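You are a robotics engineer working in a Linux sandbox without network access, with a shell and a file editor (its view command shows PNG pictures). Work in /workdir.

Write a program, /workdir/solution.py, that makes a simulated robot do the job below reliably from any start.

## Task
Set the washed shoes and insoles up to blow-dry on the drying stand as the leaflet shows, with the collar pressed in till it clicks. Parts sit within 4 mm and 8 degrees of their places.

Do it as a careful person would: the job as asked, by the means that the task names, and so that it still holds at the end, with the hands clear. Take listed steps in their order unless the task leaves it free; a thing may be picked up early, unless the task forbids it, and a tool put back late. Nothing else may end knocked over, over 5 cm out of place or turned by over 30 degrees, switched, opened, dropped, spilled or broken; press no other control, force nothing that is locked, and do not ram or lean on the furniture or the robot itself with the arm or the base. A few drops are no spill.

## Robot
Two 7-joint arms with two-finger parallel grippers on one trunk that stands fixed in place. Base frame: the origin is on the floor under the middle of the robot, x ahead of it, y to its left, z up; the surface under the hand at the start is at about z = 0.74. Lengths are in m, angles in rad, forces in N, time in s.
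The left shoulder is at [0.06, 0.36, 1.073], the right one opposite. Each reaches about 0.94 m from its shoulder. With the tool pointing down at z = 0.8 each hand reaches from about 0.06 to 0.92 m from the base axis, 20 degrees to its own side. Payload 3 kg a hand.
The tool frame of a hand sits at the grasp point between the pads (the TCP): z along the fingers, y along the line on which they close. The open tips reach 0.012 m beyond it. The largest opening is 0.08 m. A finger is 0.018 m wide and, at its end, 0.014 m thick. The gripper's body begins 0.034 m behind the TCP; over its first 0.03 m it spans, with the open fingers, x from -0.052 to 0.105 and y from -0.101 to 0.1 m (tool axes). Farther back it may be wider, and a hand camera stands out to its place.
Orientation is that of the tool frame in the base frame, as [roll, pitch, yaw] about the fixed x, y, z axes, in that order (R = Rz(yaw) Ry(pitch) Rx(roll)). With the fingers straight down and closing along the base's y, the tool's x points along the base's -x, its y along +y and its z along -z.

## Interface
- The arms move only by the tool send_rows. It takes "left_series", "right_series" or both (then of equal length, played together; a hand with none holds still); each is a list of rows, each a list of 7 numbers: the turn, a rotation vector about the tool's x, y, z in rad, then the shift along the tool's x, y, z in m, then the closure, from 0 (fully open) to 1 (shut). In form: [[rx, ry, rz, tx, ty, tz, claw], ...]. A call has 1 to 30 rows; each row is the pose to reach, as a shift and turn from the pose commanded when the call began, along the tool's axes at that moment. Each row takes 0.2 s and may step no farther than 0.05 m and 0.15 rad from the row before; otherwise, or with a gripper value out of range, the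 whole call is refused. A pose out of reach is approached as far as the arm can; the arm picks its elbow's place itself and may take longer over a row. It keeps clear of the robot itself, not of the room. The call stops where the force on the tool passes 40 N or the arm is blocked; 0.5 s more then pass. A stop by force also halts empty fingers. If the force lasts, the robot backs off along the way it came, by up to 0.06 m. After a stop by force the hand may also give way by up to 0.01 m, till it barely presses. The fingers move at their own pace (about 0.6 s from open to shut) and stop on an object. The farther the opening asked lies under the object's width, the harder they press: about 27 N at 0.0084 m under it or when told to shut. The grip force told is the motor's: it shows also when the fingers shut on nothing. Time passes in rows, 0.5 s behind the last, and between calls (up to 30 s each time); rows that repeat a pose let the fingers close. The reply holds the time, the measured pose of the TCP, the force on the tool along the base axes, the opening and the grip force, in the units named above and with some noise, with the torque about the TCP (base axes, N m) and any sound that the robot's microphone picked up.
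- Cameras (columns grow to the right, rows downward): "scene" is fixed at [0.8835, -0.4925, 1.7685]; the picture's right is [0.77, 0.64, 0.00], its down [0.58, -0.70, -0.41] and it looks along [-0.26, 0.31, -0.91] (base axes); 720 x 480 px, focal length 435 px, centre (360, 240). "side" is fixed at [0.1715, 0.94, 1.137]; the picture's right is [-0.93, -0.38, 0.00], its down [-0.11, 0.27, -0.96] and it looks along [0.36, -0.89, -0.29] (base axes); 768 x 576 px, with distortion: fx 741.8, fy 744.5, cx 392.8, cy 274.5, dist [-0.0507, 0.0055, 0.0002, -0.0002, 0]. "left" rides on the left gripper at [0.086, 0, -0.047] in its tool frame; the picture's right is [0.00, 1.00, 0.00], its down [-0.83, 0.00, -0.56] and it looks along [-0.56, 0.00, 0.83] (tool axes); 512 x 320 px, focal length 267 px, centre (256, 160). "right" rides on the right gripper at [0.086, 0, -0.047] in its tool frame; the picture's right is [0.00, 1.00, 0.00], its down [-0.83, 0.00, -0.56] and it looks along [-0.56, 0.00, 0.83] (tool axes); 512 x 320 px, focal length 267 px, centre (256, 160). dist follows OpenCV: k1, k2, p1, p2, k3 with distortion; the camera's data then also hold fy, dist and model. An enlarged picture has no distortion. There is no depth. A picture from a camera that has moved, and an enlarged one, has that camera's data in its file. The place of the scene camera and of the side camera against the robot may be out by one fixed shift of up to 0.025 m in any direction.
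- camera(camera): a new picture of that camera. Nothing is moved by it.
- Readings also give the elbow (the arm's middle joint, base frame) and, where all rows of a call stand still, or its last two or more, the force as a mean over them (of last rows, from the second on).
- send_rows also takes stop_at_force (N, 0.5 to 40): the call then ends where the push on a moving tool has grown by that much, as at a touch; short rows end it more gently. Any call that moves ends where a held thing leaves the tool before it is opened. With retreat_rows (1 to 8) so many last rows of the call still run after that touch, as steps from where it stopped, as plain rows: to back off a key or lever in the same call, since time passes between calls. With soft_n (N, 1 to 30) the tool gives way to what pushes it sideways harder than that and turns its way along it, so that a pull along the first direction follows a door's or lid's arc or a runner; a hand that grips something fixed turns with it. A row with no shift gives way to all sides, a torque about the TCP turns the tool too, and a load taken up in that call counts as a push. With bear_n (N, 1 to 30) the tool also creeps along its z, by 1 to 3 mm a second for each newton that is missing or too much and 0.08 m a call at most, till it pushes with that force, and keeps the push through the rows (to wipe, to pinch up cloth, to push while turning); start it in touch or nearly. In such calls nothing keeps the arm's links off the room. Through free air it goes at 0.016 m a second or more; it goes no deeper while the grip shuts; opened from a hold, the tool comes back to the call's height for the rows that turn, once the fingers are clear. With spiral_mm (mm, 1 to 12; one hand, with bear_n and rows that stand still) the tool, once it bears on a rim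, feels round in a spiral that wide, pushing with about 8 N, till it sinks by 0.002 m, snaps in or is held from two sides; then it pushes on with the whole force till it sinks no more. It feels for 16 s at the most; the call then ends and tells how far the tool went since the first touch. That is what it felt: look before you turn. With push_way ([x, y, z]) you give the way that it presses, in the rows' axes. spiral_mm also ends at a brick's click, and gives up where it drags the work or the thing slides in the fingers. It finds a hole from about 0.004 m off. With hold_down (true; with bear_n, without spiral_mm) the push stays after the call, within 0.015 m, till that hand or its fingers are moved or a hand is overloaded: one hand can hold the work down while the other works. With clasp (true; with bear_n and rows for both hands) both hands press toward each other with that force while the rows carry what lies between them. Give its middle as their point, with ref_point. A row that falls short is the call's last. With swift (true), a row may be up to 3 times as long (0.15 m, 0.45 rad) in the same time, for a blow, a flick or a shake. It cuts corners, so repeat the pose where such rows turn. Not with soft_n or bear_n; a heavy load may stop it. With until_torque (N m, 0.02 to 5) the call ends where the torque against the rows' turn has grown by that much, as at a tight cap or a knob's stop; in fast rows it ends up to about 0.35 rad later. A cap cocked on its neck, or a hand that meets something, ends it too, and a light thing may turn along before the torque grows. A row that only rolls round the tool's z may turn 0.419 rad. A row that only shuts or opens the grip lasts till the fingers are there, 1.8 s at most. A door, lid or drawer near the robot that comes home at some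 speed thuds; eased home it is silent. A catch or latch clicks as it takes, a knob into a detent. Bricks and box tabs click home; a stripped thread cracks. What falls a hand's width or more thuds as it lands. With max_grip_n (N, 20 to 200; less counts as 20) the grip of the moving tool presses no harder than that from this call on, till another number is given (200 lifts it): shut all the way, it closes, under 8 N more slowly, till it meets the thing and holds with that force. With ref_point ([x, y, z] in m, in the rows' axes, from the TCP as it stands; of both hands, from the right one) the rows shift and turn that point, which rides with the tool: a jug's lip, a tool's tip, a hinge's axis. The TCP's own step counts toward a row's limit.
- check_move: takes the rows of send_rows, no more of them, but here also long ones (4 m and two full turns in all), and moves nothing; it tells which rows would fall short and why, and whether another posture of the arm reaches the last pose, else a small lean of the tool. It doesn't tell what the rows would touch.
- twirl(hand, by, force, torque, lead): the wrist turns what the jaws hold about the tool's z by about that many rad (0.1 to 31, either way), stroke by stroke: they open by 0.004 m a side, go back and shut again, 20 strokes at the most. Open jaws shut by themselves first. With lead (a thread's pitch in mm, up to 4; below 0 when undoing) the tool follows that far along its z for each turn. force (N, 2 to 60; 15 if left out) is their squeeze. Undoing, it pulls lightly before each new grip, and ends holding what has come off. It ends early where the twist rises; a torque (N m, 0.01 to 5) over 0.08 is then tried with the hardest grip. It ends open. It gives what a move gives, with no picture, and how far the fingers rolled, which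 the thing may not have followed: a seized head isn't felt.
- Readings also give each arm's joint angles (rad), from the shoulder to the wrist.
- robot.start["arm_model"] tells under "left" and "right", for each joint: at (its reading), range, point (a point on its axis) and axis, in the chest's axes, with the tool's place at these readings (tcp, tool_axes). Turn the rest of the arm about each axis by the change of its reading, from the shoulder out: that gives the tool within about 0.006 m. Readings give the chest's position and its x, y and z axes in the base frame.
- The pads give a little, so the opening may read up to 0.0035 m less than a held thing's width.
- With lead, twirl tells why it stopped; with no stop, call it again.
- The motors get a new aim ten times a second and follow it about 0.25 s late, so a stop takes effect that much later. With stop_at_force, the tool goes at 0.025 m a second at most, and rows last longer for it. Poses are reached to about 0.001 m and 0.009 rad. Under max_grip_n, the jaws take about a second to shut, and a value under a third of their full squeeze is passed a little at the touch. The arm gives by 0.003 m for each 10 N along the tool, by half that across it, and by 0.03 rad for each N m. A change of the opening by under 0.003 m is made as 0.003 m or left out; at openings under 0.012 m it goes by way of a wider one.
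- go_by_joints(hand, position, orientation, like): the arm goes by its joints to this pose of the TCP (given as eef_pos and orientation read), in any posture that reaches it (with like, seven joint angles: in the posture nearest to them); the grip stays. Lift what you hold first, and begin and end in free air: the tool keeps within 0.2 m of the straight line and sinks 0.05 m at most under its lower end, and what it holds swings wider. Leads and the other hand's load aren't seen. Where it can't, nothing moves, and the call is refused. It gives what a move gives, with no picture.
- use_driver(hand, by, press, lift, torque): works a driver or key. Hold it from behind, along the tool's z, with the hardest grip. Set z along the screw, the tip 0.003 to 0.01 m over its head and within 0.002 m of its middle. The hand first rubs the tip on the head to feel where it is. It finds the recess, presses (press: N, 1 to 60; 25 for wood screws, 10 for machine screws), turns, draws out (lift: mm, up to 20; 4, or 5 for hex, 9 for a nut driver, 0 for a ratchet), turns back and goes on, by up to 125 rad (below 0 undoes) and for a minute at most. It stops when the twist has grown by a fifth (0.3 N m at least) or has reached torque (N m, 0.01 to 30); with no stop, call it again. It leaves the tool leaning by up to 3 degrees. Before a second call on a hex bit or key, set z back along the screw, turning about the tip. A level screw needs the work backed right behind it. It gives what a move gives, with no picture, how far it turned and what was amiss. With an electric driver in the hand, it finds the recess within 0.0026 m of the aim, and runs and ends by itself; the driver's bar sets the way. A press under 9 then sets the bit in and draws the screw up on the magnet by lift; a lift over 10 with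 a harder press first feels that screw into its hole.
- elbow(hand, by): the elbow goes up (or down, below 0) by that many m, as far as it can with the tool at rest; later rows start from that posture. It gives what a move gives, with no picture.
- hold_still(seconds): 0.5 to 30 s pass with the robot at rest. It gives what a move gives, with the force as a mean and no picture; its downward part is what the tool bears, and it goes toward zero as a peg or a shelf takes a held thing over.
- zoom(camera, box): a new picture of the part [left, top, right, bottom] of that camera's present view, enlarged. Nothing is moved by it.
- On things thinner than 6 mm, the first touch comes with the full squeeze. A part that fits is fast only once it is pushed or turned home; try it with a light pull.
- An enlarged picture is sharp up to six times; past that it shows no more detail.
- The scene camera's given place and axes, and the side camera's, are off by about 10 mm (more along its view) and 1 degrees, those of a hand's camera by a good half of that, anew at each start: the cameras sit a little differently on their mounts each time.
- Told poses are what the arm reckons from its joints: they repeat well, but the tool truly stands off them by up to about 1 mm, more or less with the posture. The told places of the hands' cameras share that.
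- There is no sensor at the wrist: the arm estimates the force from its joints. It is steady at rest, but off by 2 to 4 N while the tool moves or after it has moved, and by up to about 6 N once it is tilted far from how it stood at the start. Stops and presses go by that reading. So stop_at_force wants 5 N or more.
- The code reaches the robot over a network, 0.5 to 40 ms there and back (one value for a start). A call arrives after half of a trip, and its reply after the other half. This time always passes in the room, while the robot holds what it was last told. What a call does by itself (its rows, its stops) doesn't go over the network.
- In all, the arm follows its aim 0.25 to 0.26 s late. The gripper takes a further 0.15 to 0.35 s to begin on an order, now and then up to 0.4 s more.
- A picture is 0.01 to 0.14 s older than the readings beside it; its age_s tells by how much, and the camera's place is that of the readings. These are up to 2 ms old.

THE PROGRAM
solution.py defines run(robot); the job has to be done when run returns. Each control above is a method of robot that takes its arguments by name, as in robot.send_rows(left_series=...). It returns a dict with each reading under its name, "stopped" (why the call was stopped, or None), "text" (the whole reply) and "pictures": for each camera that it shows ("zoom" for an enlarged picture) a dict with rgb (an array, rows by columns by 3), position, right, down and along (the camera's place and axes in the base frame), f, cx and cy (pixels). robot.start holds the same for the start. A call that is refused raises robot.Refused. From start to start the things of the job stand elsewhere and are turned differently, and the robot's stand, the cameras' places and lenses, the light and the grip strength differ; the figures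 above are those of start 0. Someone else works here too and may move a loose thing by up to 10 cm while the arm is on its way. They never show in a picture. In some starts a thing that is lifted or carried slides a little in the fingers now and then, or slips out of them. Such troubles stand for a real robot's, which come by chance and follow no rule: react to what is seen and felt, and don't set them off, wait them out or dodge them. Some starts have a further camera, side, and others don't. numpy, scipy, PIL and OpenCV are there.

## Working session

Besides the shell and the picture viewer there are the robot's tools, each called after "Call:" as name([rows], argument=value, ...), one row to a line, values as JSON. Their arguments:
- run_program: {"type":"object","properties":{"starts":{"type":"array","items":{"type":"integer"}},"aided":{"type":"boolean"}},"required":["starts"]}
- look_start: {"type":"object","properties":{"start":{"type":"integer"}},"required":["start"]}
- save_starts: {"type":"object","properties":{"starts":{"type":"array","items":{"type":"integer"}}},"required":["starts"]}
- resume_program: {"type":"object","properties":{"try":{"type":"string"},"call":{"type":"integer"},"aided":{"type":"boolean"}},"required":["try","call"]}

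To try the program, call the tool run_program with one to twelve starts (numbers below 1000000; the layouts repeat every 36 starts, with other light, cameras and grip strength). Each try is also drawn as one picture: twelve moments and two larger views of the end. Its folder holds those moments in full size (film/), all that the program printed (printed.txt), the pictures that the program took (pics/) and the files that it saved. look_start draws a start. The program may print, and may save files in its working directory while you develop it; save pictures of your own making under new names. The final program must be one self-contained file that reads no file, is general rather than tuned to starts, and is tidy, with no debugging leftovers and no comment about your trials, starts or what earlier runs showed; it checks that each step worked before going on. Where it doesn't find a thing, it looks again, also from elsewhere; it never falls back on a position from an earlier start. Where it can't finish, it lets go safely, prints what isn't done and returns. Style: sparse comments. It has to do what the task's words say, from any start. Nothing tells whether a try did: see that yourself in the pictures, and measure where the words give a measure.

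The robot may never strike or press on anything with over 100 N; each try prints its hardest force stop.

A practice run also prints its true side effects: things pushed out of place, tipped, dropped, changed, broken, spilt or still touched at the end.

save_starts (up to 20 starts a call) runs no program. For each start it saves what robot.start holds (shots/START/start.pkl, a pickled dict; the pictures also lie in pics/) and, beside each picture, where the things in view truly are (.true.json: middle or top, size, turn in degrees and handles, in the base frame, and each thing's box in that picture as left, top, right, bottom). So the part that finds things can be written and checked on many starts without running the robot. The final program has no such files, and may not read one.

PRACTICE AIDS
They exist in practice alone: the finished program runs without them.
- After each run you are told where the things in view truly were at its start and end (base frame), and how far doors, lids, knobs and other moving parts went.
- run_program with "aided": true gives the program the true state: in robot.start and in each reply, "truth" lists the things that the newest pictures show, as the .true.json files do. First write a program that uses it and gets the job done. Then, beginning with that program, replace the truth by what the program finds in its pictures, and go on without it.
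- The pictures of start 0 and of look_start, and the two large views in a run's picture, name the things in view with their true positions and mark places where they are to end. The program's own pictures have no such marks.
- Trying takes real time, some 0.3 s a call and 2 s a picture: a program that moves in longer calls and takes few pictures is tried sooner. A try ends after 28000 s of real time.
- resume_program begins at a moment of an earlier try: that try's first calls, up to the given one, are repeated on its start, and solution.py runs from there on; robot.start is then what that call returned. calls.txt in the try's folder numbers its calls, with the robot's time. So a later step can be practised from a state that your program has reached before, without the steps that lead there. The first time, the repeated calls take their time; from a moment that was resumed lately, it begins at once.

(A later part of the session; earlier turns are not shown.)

```bash
cd /workdir && ls && cat base.py && cat tools/eng.py && cat tools/fitdev.py
```

```text
base.py
exp1.py
pics
runs
shots
solution.py
start0
tmp
tools
import numpy as np, cv2, pickle
from scipy.spatial.transform import Rotation as Rot

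def rz(a): return Rot.from_euler('z', a).as_matrix()
def ry(a): return Rot.from_euler('y', a).as_matrix()
def rx(a): return Rot.from_euler('x', a).as_matrix()
DOWN = np.diag([-1., 1, -1])
def down(yaw=0, pitch=0, roll=0): return rz(yaw) @ ry(-pitch) @ rx(roll) @ DOWN

class Arm:
    def __init__(s, robot, name):
        s.robot, s.name = robot, name
        s.take(robot.start, True)
        s.claw = 1 - robot.start[name + '_finger_gap'] / 0.08
        if robot.start[name + '_grip_force'] > 5: s.claw = 1
    def take(s, r, reset=False):
        n = s.name
        s.last = r
        s.mp = np.array(r[n + '_eef_pos']); s.mR = Rot.from_euler('xyz', r[n + '_orientation']).as_matrix()
        s.F = np.array(r[n + '_contact_force']); s.gap = r[n + '_finger_gap']; s.q = np.array(r[n + '_joint angles'])
        if reset: s.p, s.R = s.mp.copy(), s.mR.copy()
    def send(s, poses, **kw):
        for i in range(0, len(poses), 30):
            ch = poses[i:i + 30]
            rows = [[*Rot.from_matrix(s.R.T @ R).as_rotvec(), *(s.R.T @ (p - s.p)), c] for p, R, c in ch]
            rows = [[float(x) for x in r] for r in rows]
            r = s.robot.send_rows(**{s.name + '_series': rows}, **kw)
            s.p, s.R, s.claw = ch[-1]
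            s.take(r, bool(r['stopped']))
            if r['stopped']: print('STOP', r['stopped']); break
        return r
    def move(s, p=None, R=None, claw=None, v=0.04, w=0.12, hold=0, **kw):
        p = s.p if p is None else np.array(p, float); R = s.R if R is None else R
        claw = s.claw if claw is None else claw
        rv = Rot.from_matrix(s.R.T @ R).as_rotvec()
        n = max(1, int(np.ceil(max(np.linalg.norm(p - s.p) / v, np.linalg.norm(rv) / w))))
        poses = [(s.p + (p - s.p) * k / n, s.R @ Rot.from_rotvec(rv * k / n).as_matrix(), claw) for k in range(1, n + 1)]
        return s.send(poses + [poses[-1]] * hold, **kw)
def truth(r, name):
    return [t for t in r['truth'] if name in t['name']]

CAM_P = np.array([0.086, 0, -0.047])
CAM_R = np.array([[0, 1, 0], [-0.8271, 0, -0.5621], [-0.5621, 0, 0.8271]]).T
def view_pose(target, dist, az, el):
    """camera looks at target along azimuth az, el below the horizon"""
    R = down(az, np.pi / 2 - el - np.arcsin(0.5621))
    c = np.array(target) - dist * (R @ CAM_R[:, 2])
    return c - R @ CAM_P, R
def proj(p, X):
    d = np.array(X) - p['position']
    return np.stack([d @ p['right'], d @ p['down']], -1) / (d @ p['along'])[..., None] * p['f'] + [p['cx'], p['cy']]
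def zoom_at(robot, arm, X, half):
    c = arm.mp + arm.mR @ CAM_P; Rc = arm.mR @ CAM_R
    d = Rc.T @ (np.array(X) - c)
    u, v = 256 + 266.7 * d[0] / d[2], 160 + 266.7 * d[1] / d[2]
    h = max(266.7 * half / d[2], 27); w = h * 1.6
    h = min(h, 160); w = min(w, 256)
    u = np.clip(u, w, 512 - w); v = np.clip(v, h, 320 - h)
    return robot.zoom(camera=arm.name, box=[float(u - w), float(v - h), float(u + w), float(v + h)])

SH = {'left': np.array([0.06, 0.36, 1.073]), 'right': np.array([0.06, -0.36, 1.073])}
def wrap(a): return (a + np.pi) % (2 * np.pi) - np.pi
def posture(name, p, R):
    z = R[:, 2]; w7 = p - 0.207 * z; d = w7 - SH[name]
    h = np.array([d[0], d[1], 0]); h /= np.linalg.norm(h)
    f = h * 0.9 + [0, 0, -0.4]
    u = f - z * (f @ z); u /= np.linalg.norm(u)
    w = w7 - 0.088 * u
    a = np.arctan2(u @ R[:, 1], -u @ R[:, 0])
    q7 = -a if name == 'left' else a
    q7 = wrap(q7 + 0.785) - 0.785
    return np.linalg.norm(w - SH[name]), q7
def swing_twist(R):
    z = R[:, 2]; ax = np.cross([0, 0, -1], z); s = np.linalg.norm(ax)
    sw = ax / s * np.arctan2(s, -z[2]) if s > 1e-9 else np.zeros(3)
    T = Rot.from_rotvec(-sw).as_matrix() @ R @ DOWN
    return sw, np.arctan2(T[1, 0], T[0, 0])
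def free_yaw(name, p, yaw):
    d = p - SH[name]; mid = np.arctan2(d[1], d[0]) + (-0.785 if name == 'left' else 0.785)
    return mid + wrap(yaw - mid)
def path(A, p0, R0, p1, R1, v=0.045, w=0.13):
    s0, y0 = swing_twist(R0); s1, y1 = swing_twist(R1)
    y0 = free_yaw(A.name, p0 - 0.207 * R0[:, 2], y0); y1 = free_yaw(A.name, p1 - 0.207 * R1[:, 2], y1)
    n = max(1, int(np.ceil(max(np.linalg.norm(p1 - p0) / v, (abs(y1 - y0) + np.linalg.norm(s1 - s0)) / w))))
    return [(p0 + (p1 - p0) * t, Rot.from_rotvec(s0 + (s1 - s0) * t).as_matrix() @ rz(y0 + (y1 - y0) * t) @ DOWN, A.claw) for t in np.arange(1, n + 1) / n]
def travel(A, p, R, zs=0.93, hold=2):
    p = np.array(p, float)
    a = A.p.copy(); a[2] = max(a[2], zs); b = p.copy(); b[2] = max(b[2], zs)
    ps = path(A, A.p, A.R, a, A.R) + path(A, a, A.R, b, R) + path(A, b, R, p, R)
    r = A.send(ps + [ps[-1]] * hold)
    e = np.linalg.norm(A.mp - p), np.linalg.norm(Rot.from_matrix(A.mR.T @ R).as_rotvec())
    if e[0] > 0.004 or e[1] > 0.02:
        print('short', e, r['text'][:200]); A.take(r, True)
    return r
import numpy as np, cv2
from scipy.spatial.transform import Rotation as Rot
from scipy.interpolate import PchipInterpolator, CubicSpline

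class Mesh:
    def __init__(s, *lofts):
        V, Q, L, E = [], [], [], []
        nv = nq = 0
        for rings, label in lofts:
            rings = np.asarray(rings, float); m, n = rings.shape[:2]
            v = nv + np.arange(m * n).reshape(m, n); w = np.roll(v, -1, 1)
            q = nq + np.arange((m - 1) * n).reshape(m - 1, n)
            pad = np.vstack([np.full(n, -1), q, np.full(n, -1)])
            V.append(rings.reshape(-1, 3) / 1000)
            Q.append(np.stack([v[:-1], w[:-1], w[1:], v[1:]], -1).reshape(-1, 4))
            label = np.array(list(label) if isinstance(label, str) else label)
            L.append(np.broadcast_to(label.reshape(len(label), -1), q.shape).ravel())
            E.append(np.stack([v, w, pad[:-1], pad[1:]], -1).reshape(-1, 4))
            E.append(np.stack([v[:-1], v[1:], np.roll(q, 1, 1), q], -1).reshape(-1, 4))
            nv += m * n; nq += q.size
        s.V, s.Q, s.label, E = np.vstack(V), np.vstack(Q), np.concatenate(L), np.vstack(E)
        P = s.V[s.Q]; s.mid = P.mean(1)
        N = np.cross(P[:, 2] - P[:, 0], P[:, 3] - P[:, 1]); s.area = np.linalg.norm(N, axis=1) / 2
        s.N = N / (2 * s.area[:, None] + 1e-15)
        E = E[np.linalg.norm(s.V[E[:, 0]] - s.V[E[:, 1]], axis=1) > 1e-6]
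        E[:, 2:] = np.where(E[:, 2:] < 0, E[:, :1:-1], E[:, 2:])
        s.E = E; a, b = E[:, 2], E[:, 3]
        s.sharp = (a == b) | (s.label[a] != s.label[b]) | ((s.N[a] * s.N[b]).sum(1) < 0.5)
        T = np.vstack([s.Q[:, :3], s.Q[:, [0, 2, 3]]]); P = s.V[T]
        s.T = T[np.linalg.norm(np.cross(P[:, 1] - P[:, 0], P[:, 2] - P[:, 0]), axis=1) > 1e-10]

def hidden(mesh, eye, X, eps=0.0012):
    P = mesh.V[mesh.T] - eye
    A = np.cross(P[:, [1, 2, 0]], P[:, [2, 0, 1]]); det = (A[:, 0] * P[:, 0]).sum(1)
    k = det < -1e-14
    A = (A[k] / det[k, None, None]).astype(np.float32); D = (X - eye).astype(np.float32).T
    a, b, c = A[:, 0] @ D, A[:, 1] @ D, A[:, 2] @ D
    return ((np.minimum(np.minimum(a, b), c) > 0) & (a + b + c > 1 + eps / np.linalg.norm(D, axis=0))).any(0)

def lathe(profile, label, n=24, at=(0, 0)):
    a = np.arange(n) * 2 * np.pi / n; k = 2 / (1 + np.cos(np.pi / n))
    return [np.c_[at[0] + k * r * np.cos(a), at[1] + k * r * np.sin(a), np.full(n, z)] for r, z in profile], label
def block(x0, x1, y0, y1, zs, label):
    x0, x1 = sorted((x0, x1)); y0, y1 = sorted((y0, y1))
    r = np.array([[x0, y0], [x1, y0], [x1, y1], [x0, y1]], float); c = np.tile(r.mean(0), (4, 1))
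    return [np.c_[p, np.full(4, z)] for p, z in [(c, zs[0]), *[(r, z) for z in zs], (c, zs[-1])]], label
def turned(loft, R=np.eye(3), t=(0, 0, 0)):
    return np.asarray(loft[0]) @ np.asarray(R).T + t, loft[1]
def pipe(path, label, n=20):
    """path rows: x, z, heading, radius; the pipe lies in the plane y = 0"""
    a = np.arange(n) * 2 * np.pi / n
    return [np.c_[x + r * np.cos(a) * np.cos(h), r * np.sin(a), z + r * np.cos(a) * np.sin(h)] for x, z, h, r in path], label
def mirrored(half, n=32):
    h = np.array(half, float); ring = np.vstack([h, h[-2::-1] * [1, -1, 1]])
    return CubicSpline(np.linspace(0, 1, len(ring)), ring, bc_type='periodic')(np.arange(n) / n)
import sys; sys.path.insert(0,'/workdir/tools')
from ba import cam, mont, pickle, re
from eng import *
def rz(a): return Rot.from_euler('z', a).as_matrix()
def feat(p):
    if 'F' not in p:
        p['F']=cv2.GaussianBlur(np.sqrt(p['rgb'].astype(np.float32)+6),(0,0),0.8)
    return p['F']
def contour(mesh,o,R,Rc,c,p,step,occ=()):
    eye=R.T@(c-o); front=((eye-mesh.mid)*mesh.N).sum(1)>0
    a,b=front[mesh.E[:,2]],front[mesh.E[:,3]]
    E=mesh.E[(a!=b)|(a&b&mesh.sharp)]
    Xc=(mesh.V@R.T+o-c)@Rc; U=Xc[:,:2]/np.maximum(Xc[:,2:],1e-3)*p['f']+[p['cx'],p['cy']]
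    E=E[(Xc[E[:,0],2]>0.02)&(Xc[E[:,1],2]>0.02)]
    d=U[E[:,1]]-U[E[:,0]]; l=np.linalg.norm(d,axis=1); cs=np.cumsum(l)
    s=np.arange(step/2,cs[-1],step); i=np.searchsorted(cs,s); t=1-(cs[i]-s)/l[i]
    X=mesh.V[E[i,0]]*(1-t[:,None])+mesh.V[E[i,1]]*t[:,None]
    n=d[i][:,::-1]*[1,-1]/l[i,None]
    Xc=(X@R.T+o-c)@Rc; u=Xc[:,:2]/Xc[:,2:]*p['f']+[p['cx'],p['cy']]
    k=(u[:,0]>3)&(u[:,0]<509)&(u[:,1]>3)&(u[:,1]<317)&~((Xc[:,1]/Xc[:,2]>0.33)&(abs(Xc[:,0]/Xc[:,2])>0.35))
    k[k]=~hidden(mesh,eye,X[k])
    for m2,o2,R2 in occ: k[k]=~hidden(m2,R2.T@(c-o2),(X[k]@R.T+o-o2)@R2)
    return E[i[k]],t[k],u[k],n[k]
def search(p,u,n,rad):
    L=int(np.ceil(rad))+2; s=np.arange(-L,L+.01,0.5)
    g=(u[:,None]+n[:,None]*s[None,:,None]-0.5).astype(np.float32)
    P=cv2.remap(feat(p),g[...,0],g[...,1],cv2.INTER_LINEAR,borderMode=cv2.BORDER_REPLICATE)
    G=np.linalg.norm(P[:,2:]-P[:,:-2],axis=2); s=s[1:-1]
    pk=np.zeros_like(G); pk[:,1:-1]=(G[:,1:-1]>=G[:,2:])&(G[:,1:-1]>G[:,:-2])
    sc=np.sqrt(G)*pk*np.exp(-.5*(s/(rad*.6))**2); j=np.clip(sc.argmax(1),1,len(s)-2); r=np.arange(len(u))
    a,b,c=G[r,j-1],G[r,j],G[r,j+1]
    off=s[j]+0.5*np.clip(0.5*(a-c)/(a-2*b+c-1e-6),-1,1)
    return off,np.clip(b/0.8,0,1)*(sc.max(1)>0)*(b>0.2)
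def fit(build,par,free,insts,C,rads=(3,2,1.5,1,1,.7),fitcam=False,perview=0.0,step=4,prior=1.0,verbose=True):
    """insts: list of dict(o,R,dof,views,occ); par: dict; per-view translation slack"""
    par=dict(par)
    for rad in rads:
        mesh=build(**par); dV=[]
        for k in free:
            q=dict(par); q[k]+=0.01; dV.append((build(**q).V-mesh.V)/0.01)
        arms=['left','right']; nf=len(free); nI=len(insts)
        N=nf+6*nI+12; H=np.zeros((N,N)); g=np.zeros(N); allr=[]
        for ii,I in enumerate(insts):
            for p in I['views']:
                Rc,c=cam(p,C[p['arm']]); c=c+p.get('dc',0)
                E,t,u,n=contour(mesh,I['o'],I['R'],Rc,c,p,step,I.get('occ',()))
                if len(u)<5: continue
                X=mesh.V[E[:,0]]*(1-t[:,None])+mesh.V[E[:,1]]*t[:,None]
                W=X@I['R'].T; Xc=(W+I['o']-c)@Rc; ppm=p['f']/np.median(Xc[:,2])/1000
                rp=max(rad*ppm,2.0)
                off,w=search(p,u,n,rp)
                gc=np.c_[n,-(n*Xc[:,:2]).sum(1)/Xc[:,2]]*p['f']/Xc[:,2:]; gw=gc@Rc.T; go=gw@I['R']
                J=np.zeros((len(u),N))
                for k in range(nf): J[:,k]=(go*(dV[k][E[:,0]]*(1-t[:,None])+dV[k][E[:,1]]*t[:,None])).sum(1)
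                b=nf+6*ii; J[:,b:b+3]=gw/1000; J[:,b+3:b+6]=np.cross(W,gw)/1000
                b=nf+6*nI+6*arms.index(p['arm']); J[:,b:b+3]=-np.cross(Xc,gc)/1000; J[:,b+3:b+6]=-gc/1000
                w=w/(1+(off/(rp*.4))**2)
                if perview:
                    K=-gw/1000; Hk=(K*w[:,None]).T@K+np.eye(3)*40/perview**2*0.09; gk=(K*w[:,None]).T@off-p.get('dc',np.zeros(3))*1000*40/perview**2*0.09
                    B=(J*w[:,None]).T@K; Hi=np.linalg.inv(Hk); H-=B@Hi@B.T; g-=B@Hi@gk; p['_s']=(Hi,gk,B)
                H+=(J*w[:,None]).T@J; g+=(J*w[:,None]).T@off; allr.append(off[w>.2]/ppm)
        damp=np.r_[np.full(nf,prior),np.concatenate([np.where(np.array(I['dof'])>0,1e-3,1e12) for I in insts]),np.full(12,1e-2 if fitcam else 1e12)]
        x=np.linalg.solve(H+np.diag(damp),g)
        for k in range(nf): par[free[k]]+=x[k]
        for ii,I in enumerate(insts):
            d=x[nf+6*ii:nf+6*ii+6]/1000; I['o']=I['o']+d[:3]; I['R']=Rot.from_rotvec(d[3:]).as_matrix()@I['R']
            for p in I['views']:
                if '_s' in p:
                    Hi,gk,B=p.pop('_s'); p['dc']=p.get('dc',0)+Hi@(gk-B.T@x)/1000
        for k,a in enumerate(arms):
            if a in C: C[a]=C[a]+x[nf+6*nI+6*k:nf+6*nI+6*k+6]/1000
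        r=np.concatenate(allr)
        if verbose: print('rad',rad,'n',len(r),'med mm %.3f'%np.median(abs(r)))
    print({k:round(float(v),2) for k,v in par.items()})
    for I in insts: print('pose',I['o'].round(5),Rot.from_matrix(I['R']).as_euler('xyz',degrees=True).round(2))
    return par
def overlay(mesh,I,C,p,scale=2,gain=1.3):
    Rc,c=cam(p,C[p['arm']]); c=c+p.get('dc',0)
    im=cv2.resize(cv2.convertScaleAbs(p['rgb'][...,::-1],alpha=gain),None,fx=scale,fy=scale,interpolation=cv2.INTER_CUBIC)
    E,t,u,n=contour(mesh,I['o'],I['R'],Rc,c,p,3,I.get('occ',()))
    for a in u: cv2.circle(im,tuple(int(x) for x in (a*scale-0.5)*16),12,(0,0,255),-1,cv2.LINE_AA,4)
    return im
def dataset(f):
    T,D=pickle.load(open(f,'rb')); C=pickle.load(open(f+'.cal','rb')); return T,D,C
def inst(T,D,name,k,pat,dof=(1,1,0,0,0,1),z=0.74):
    t=[t for t in T if name in t['name']][k]
    return dict(o=np.array([*t['centre'][:2],z]),R=rz(np.radians(t['yaw'])),dof=dof,views=[p for p in D if re.search(pat,p['tag']+'@'+p['arm'])])
```

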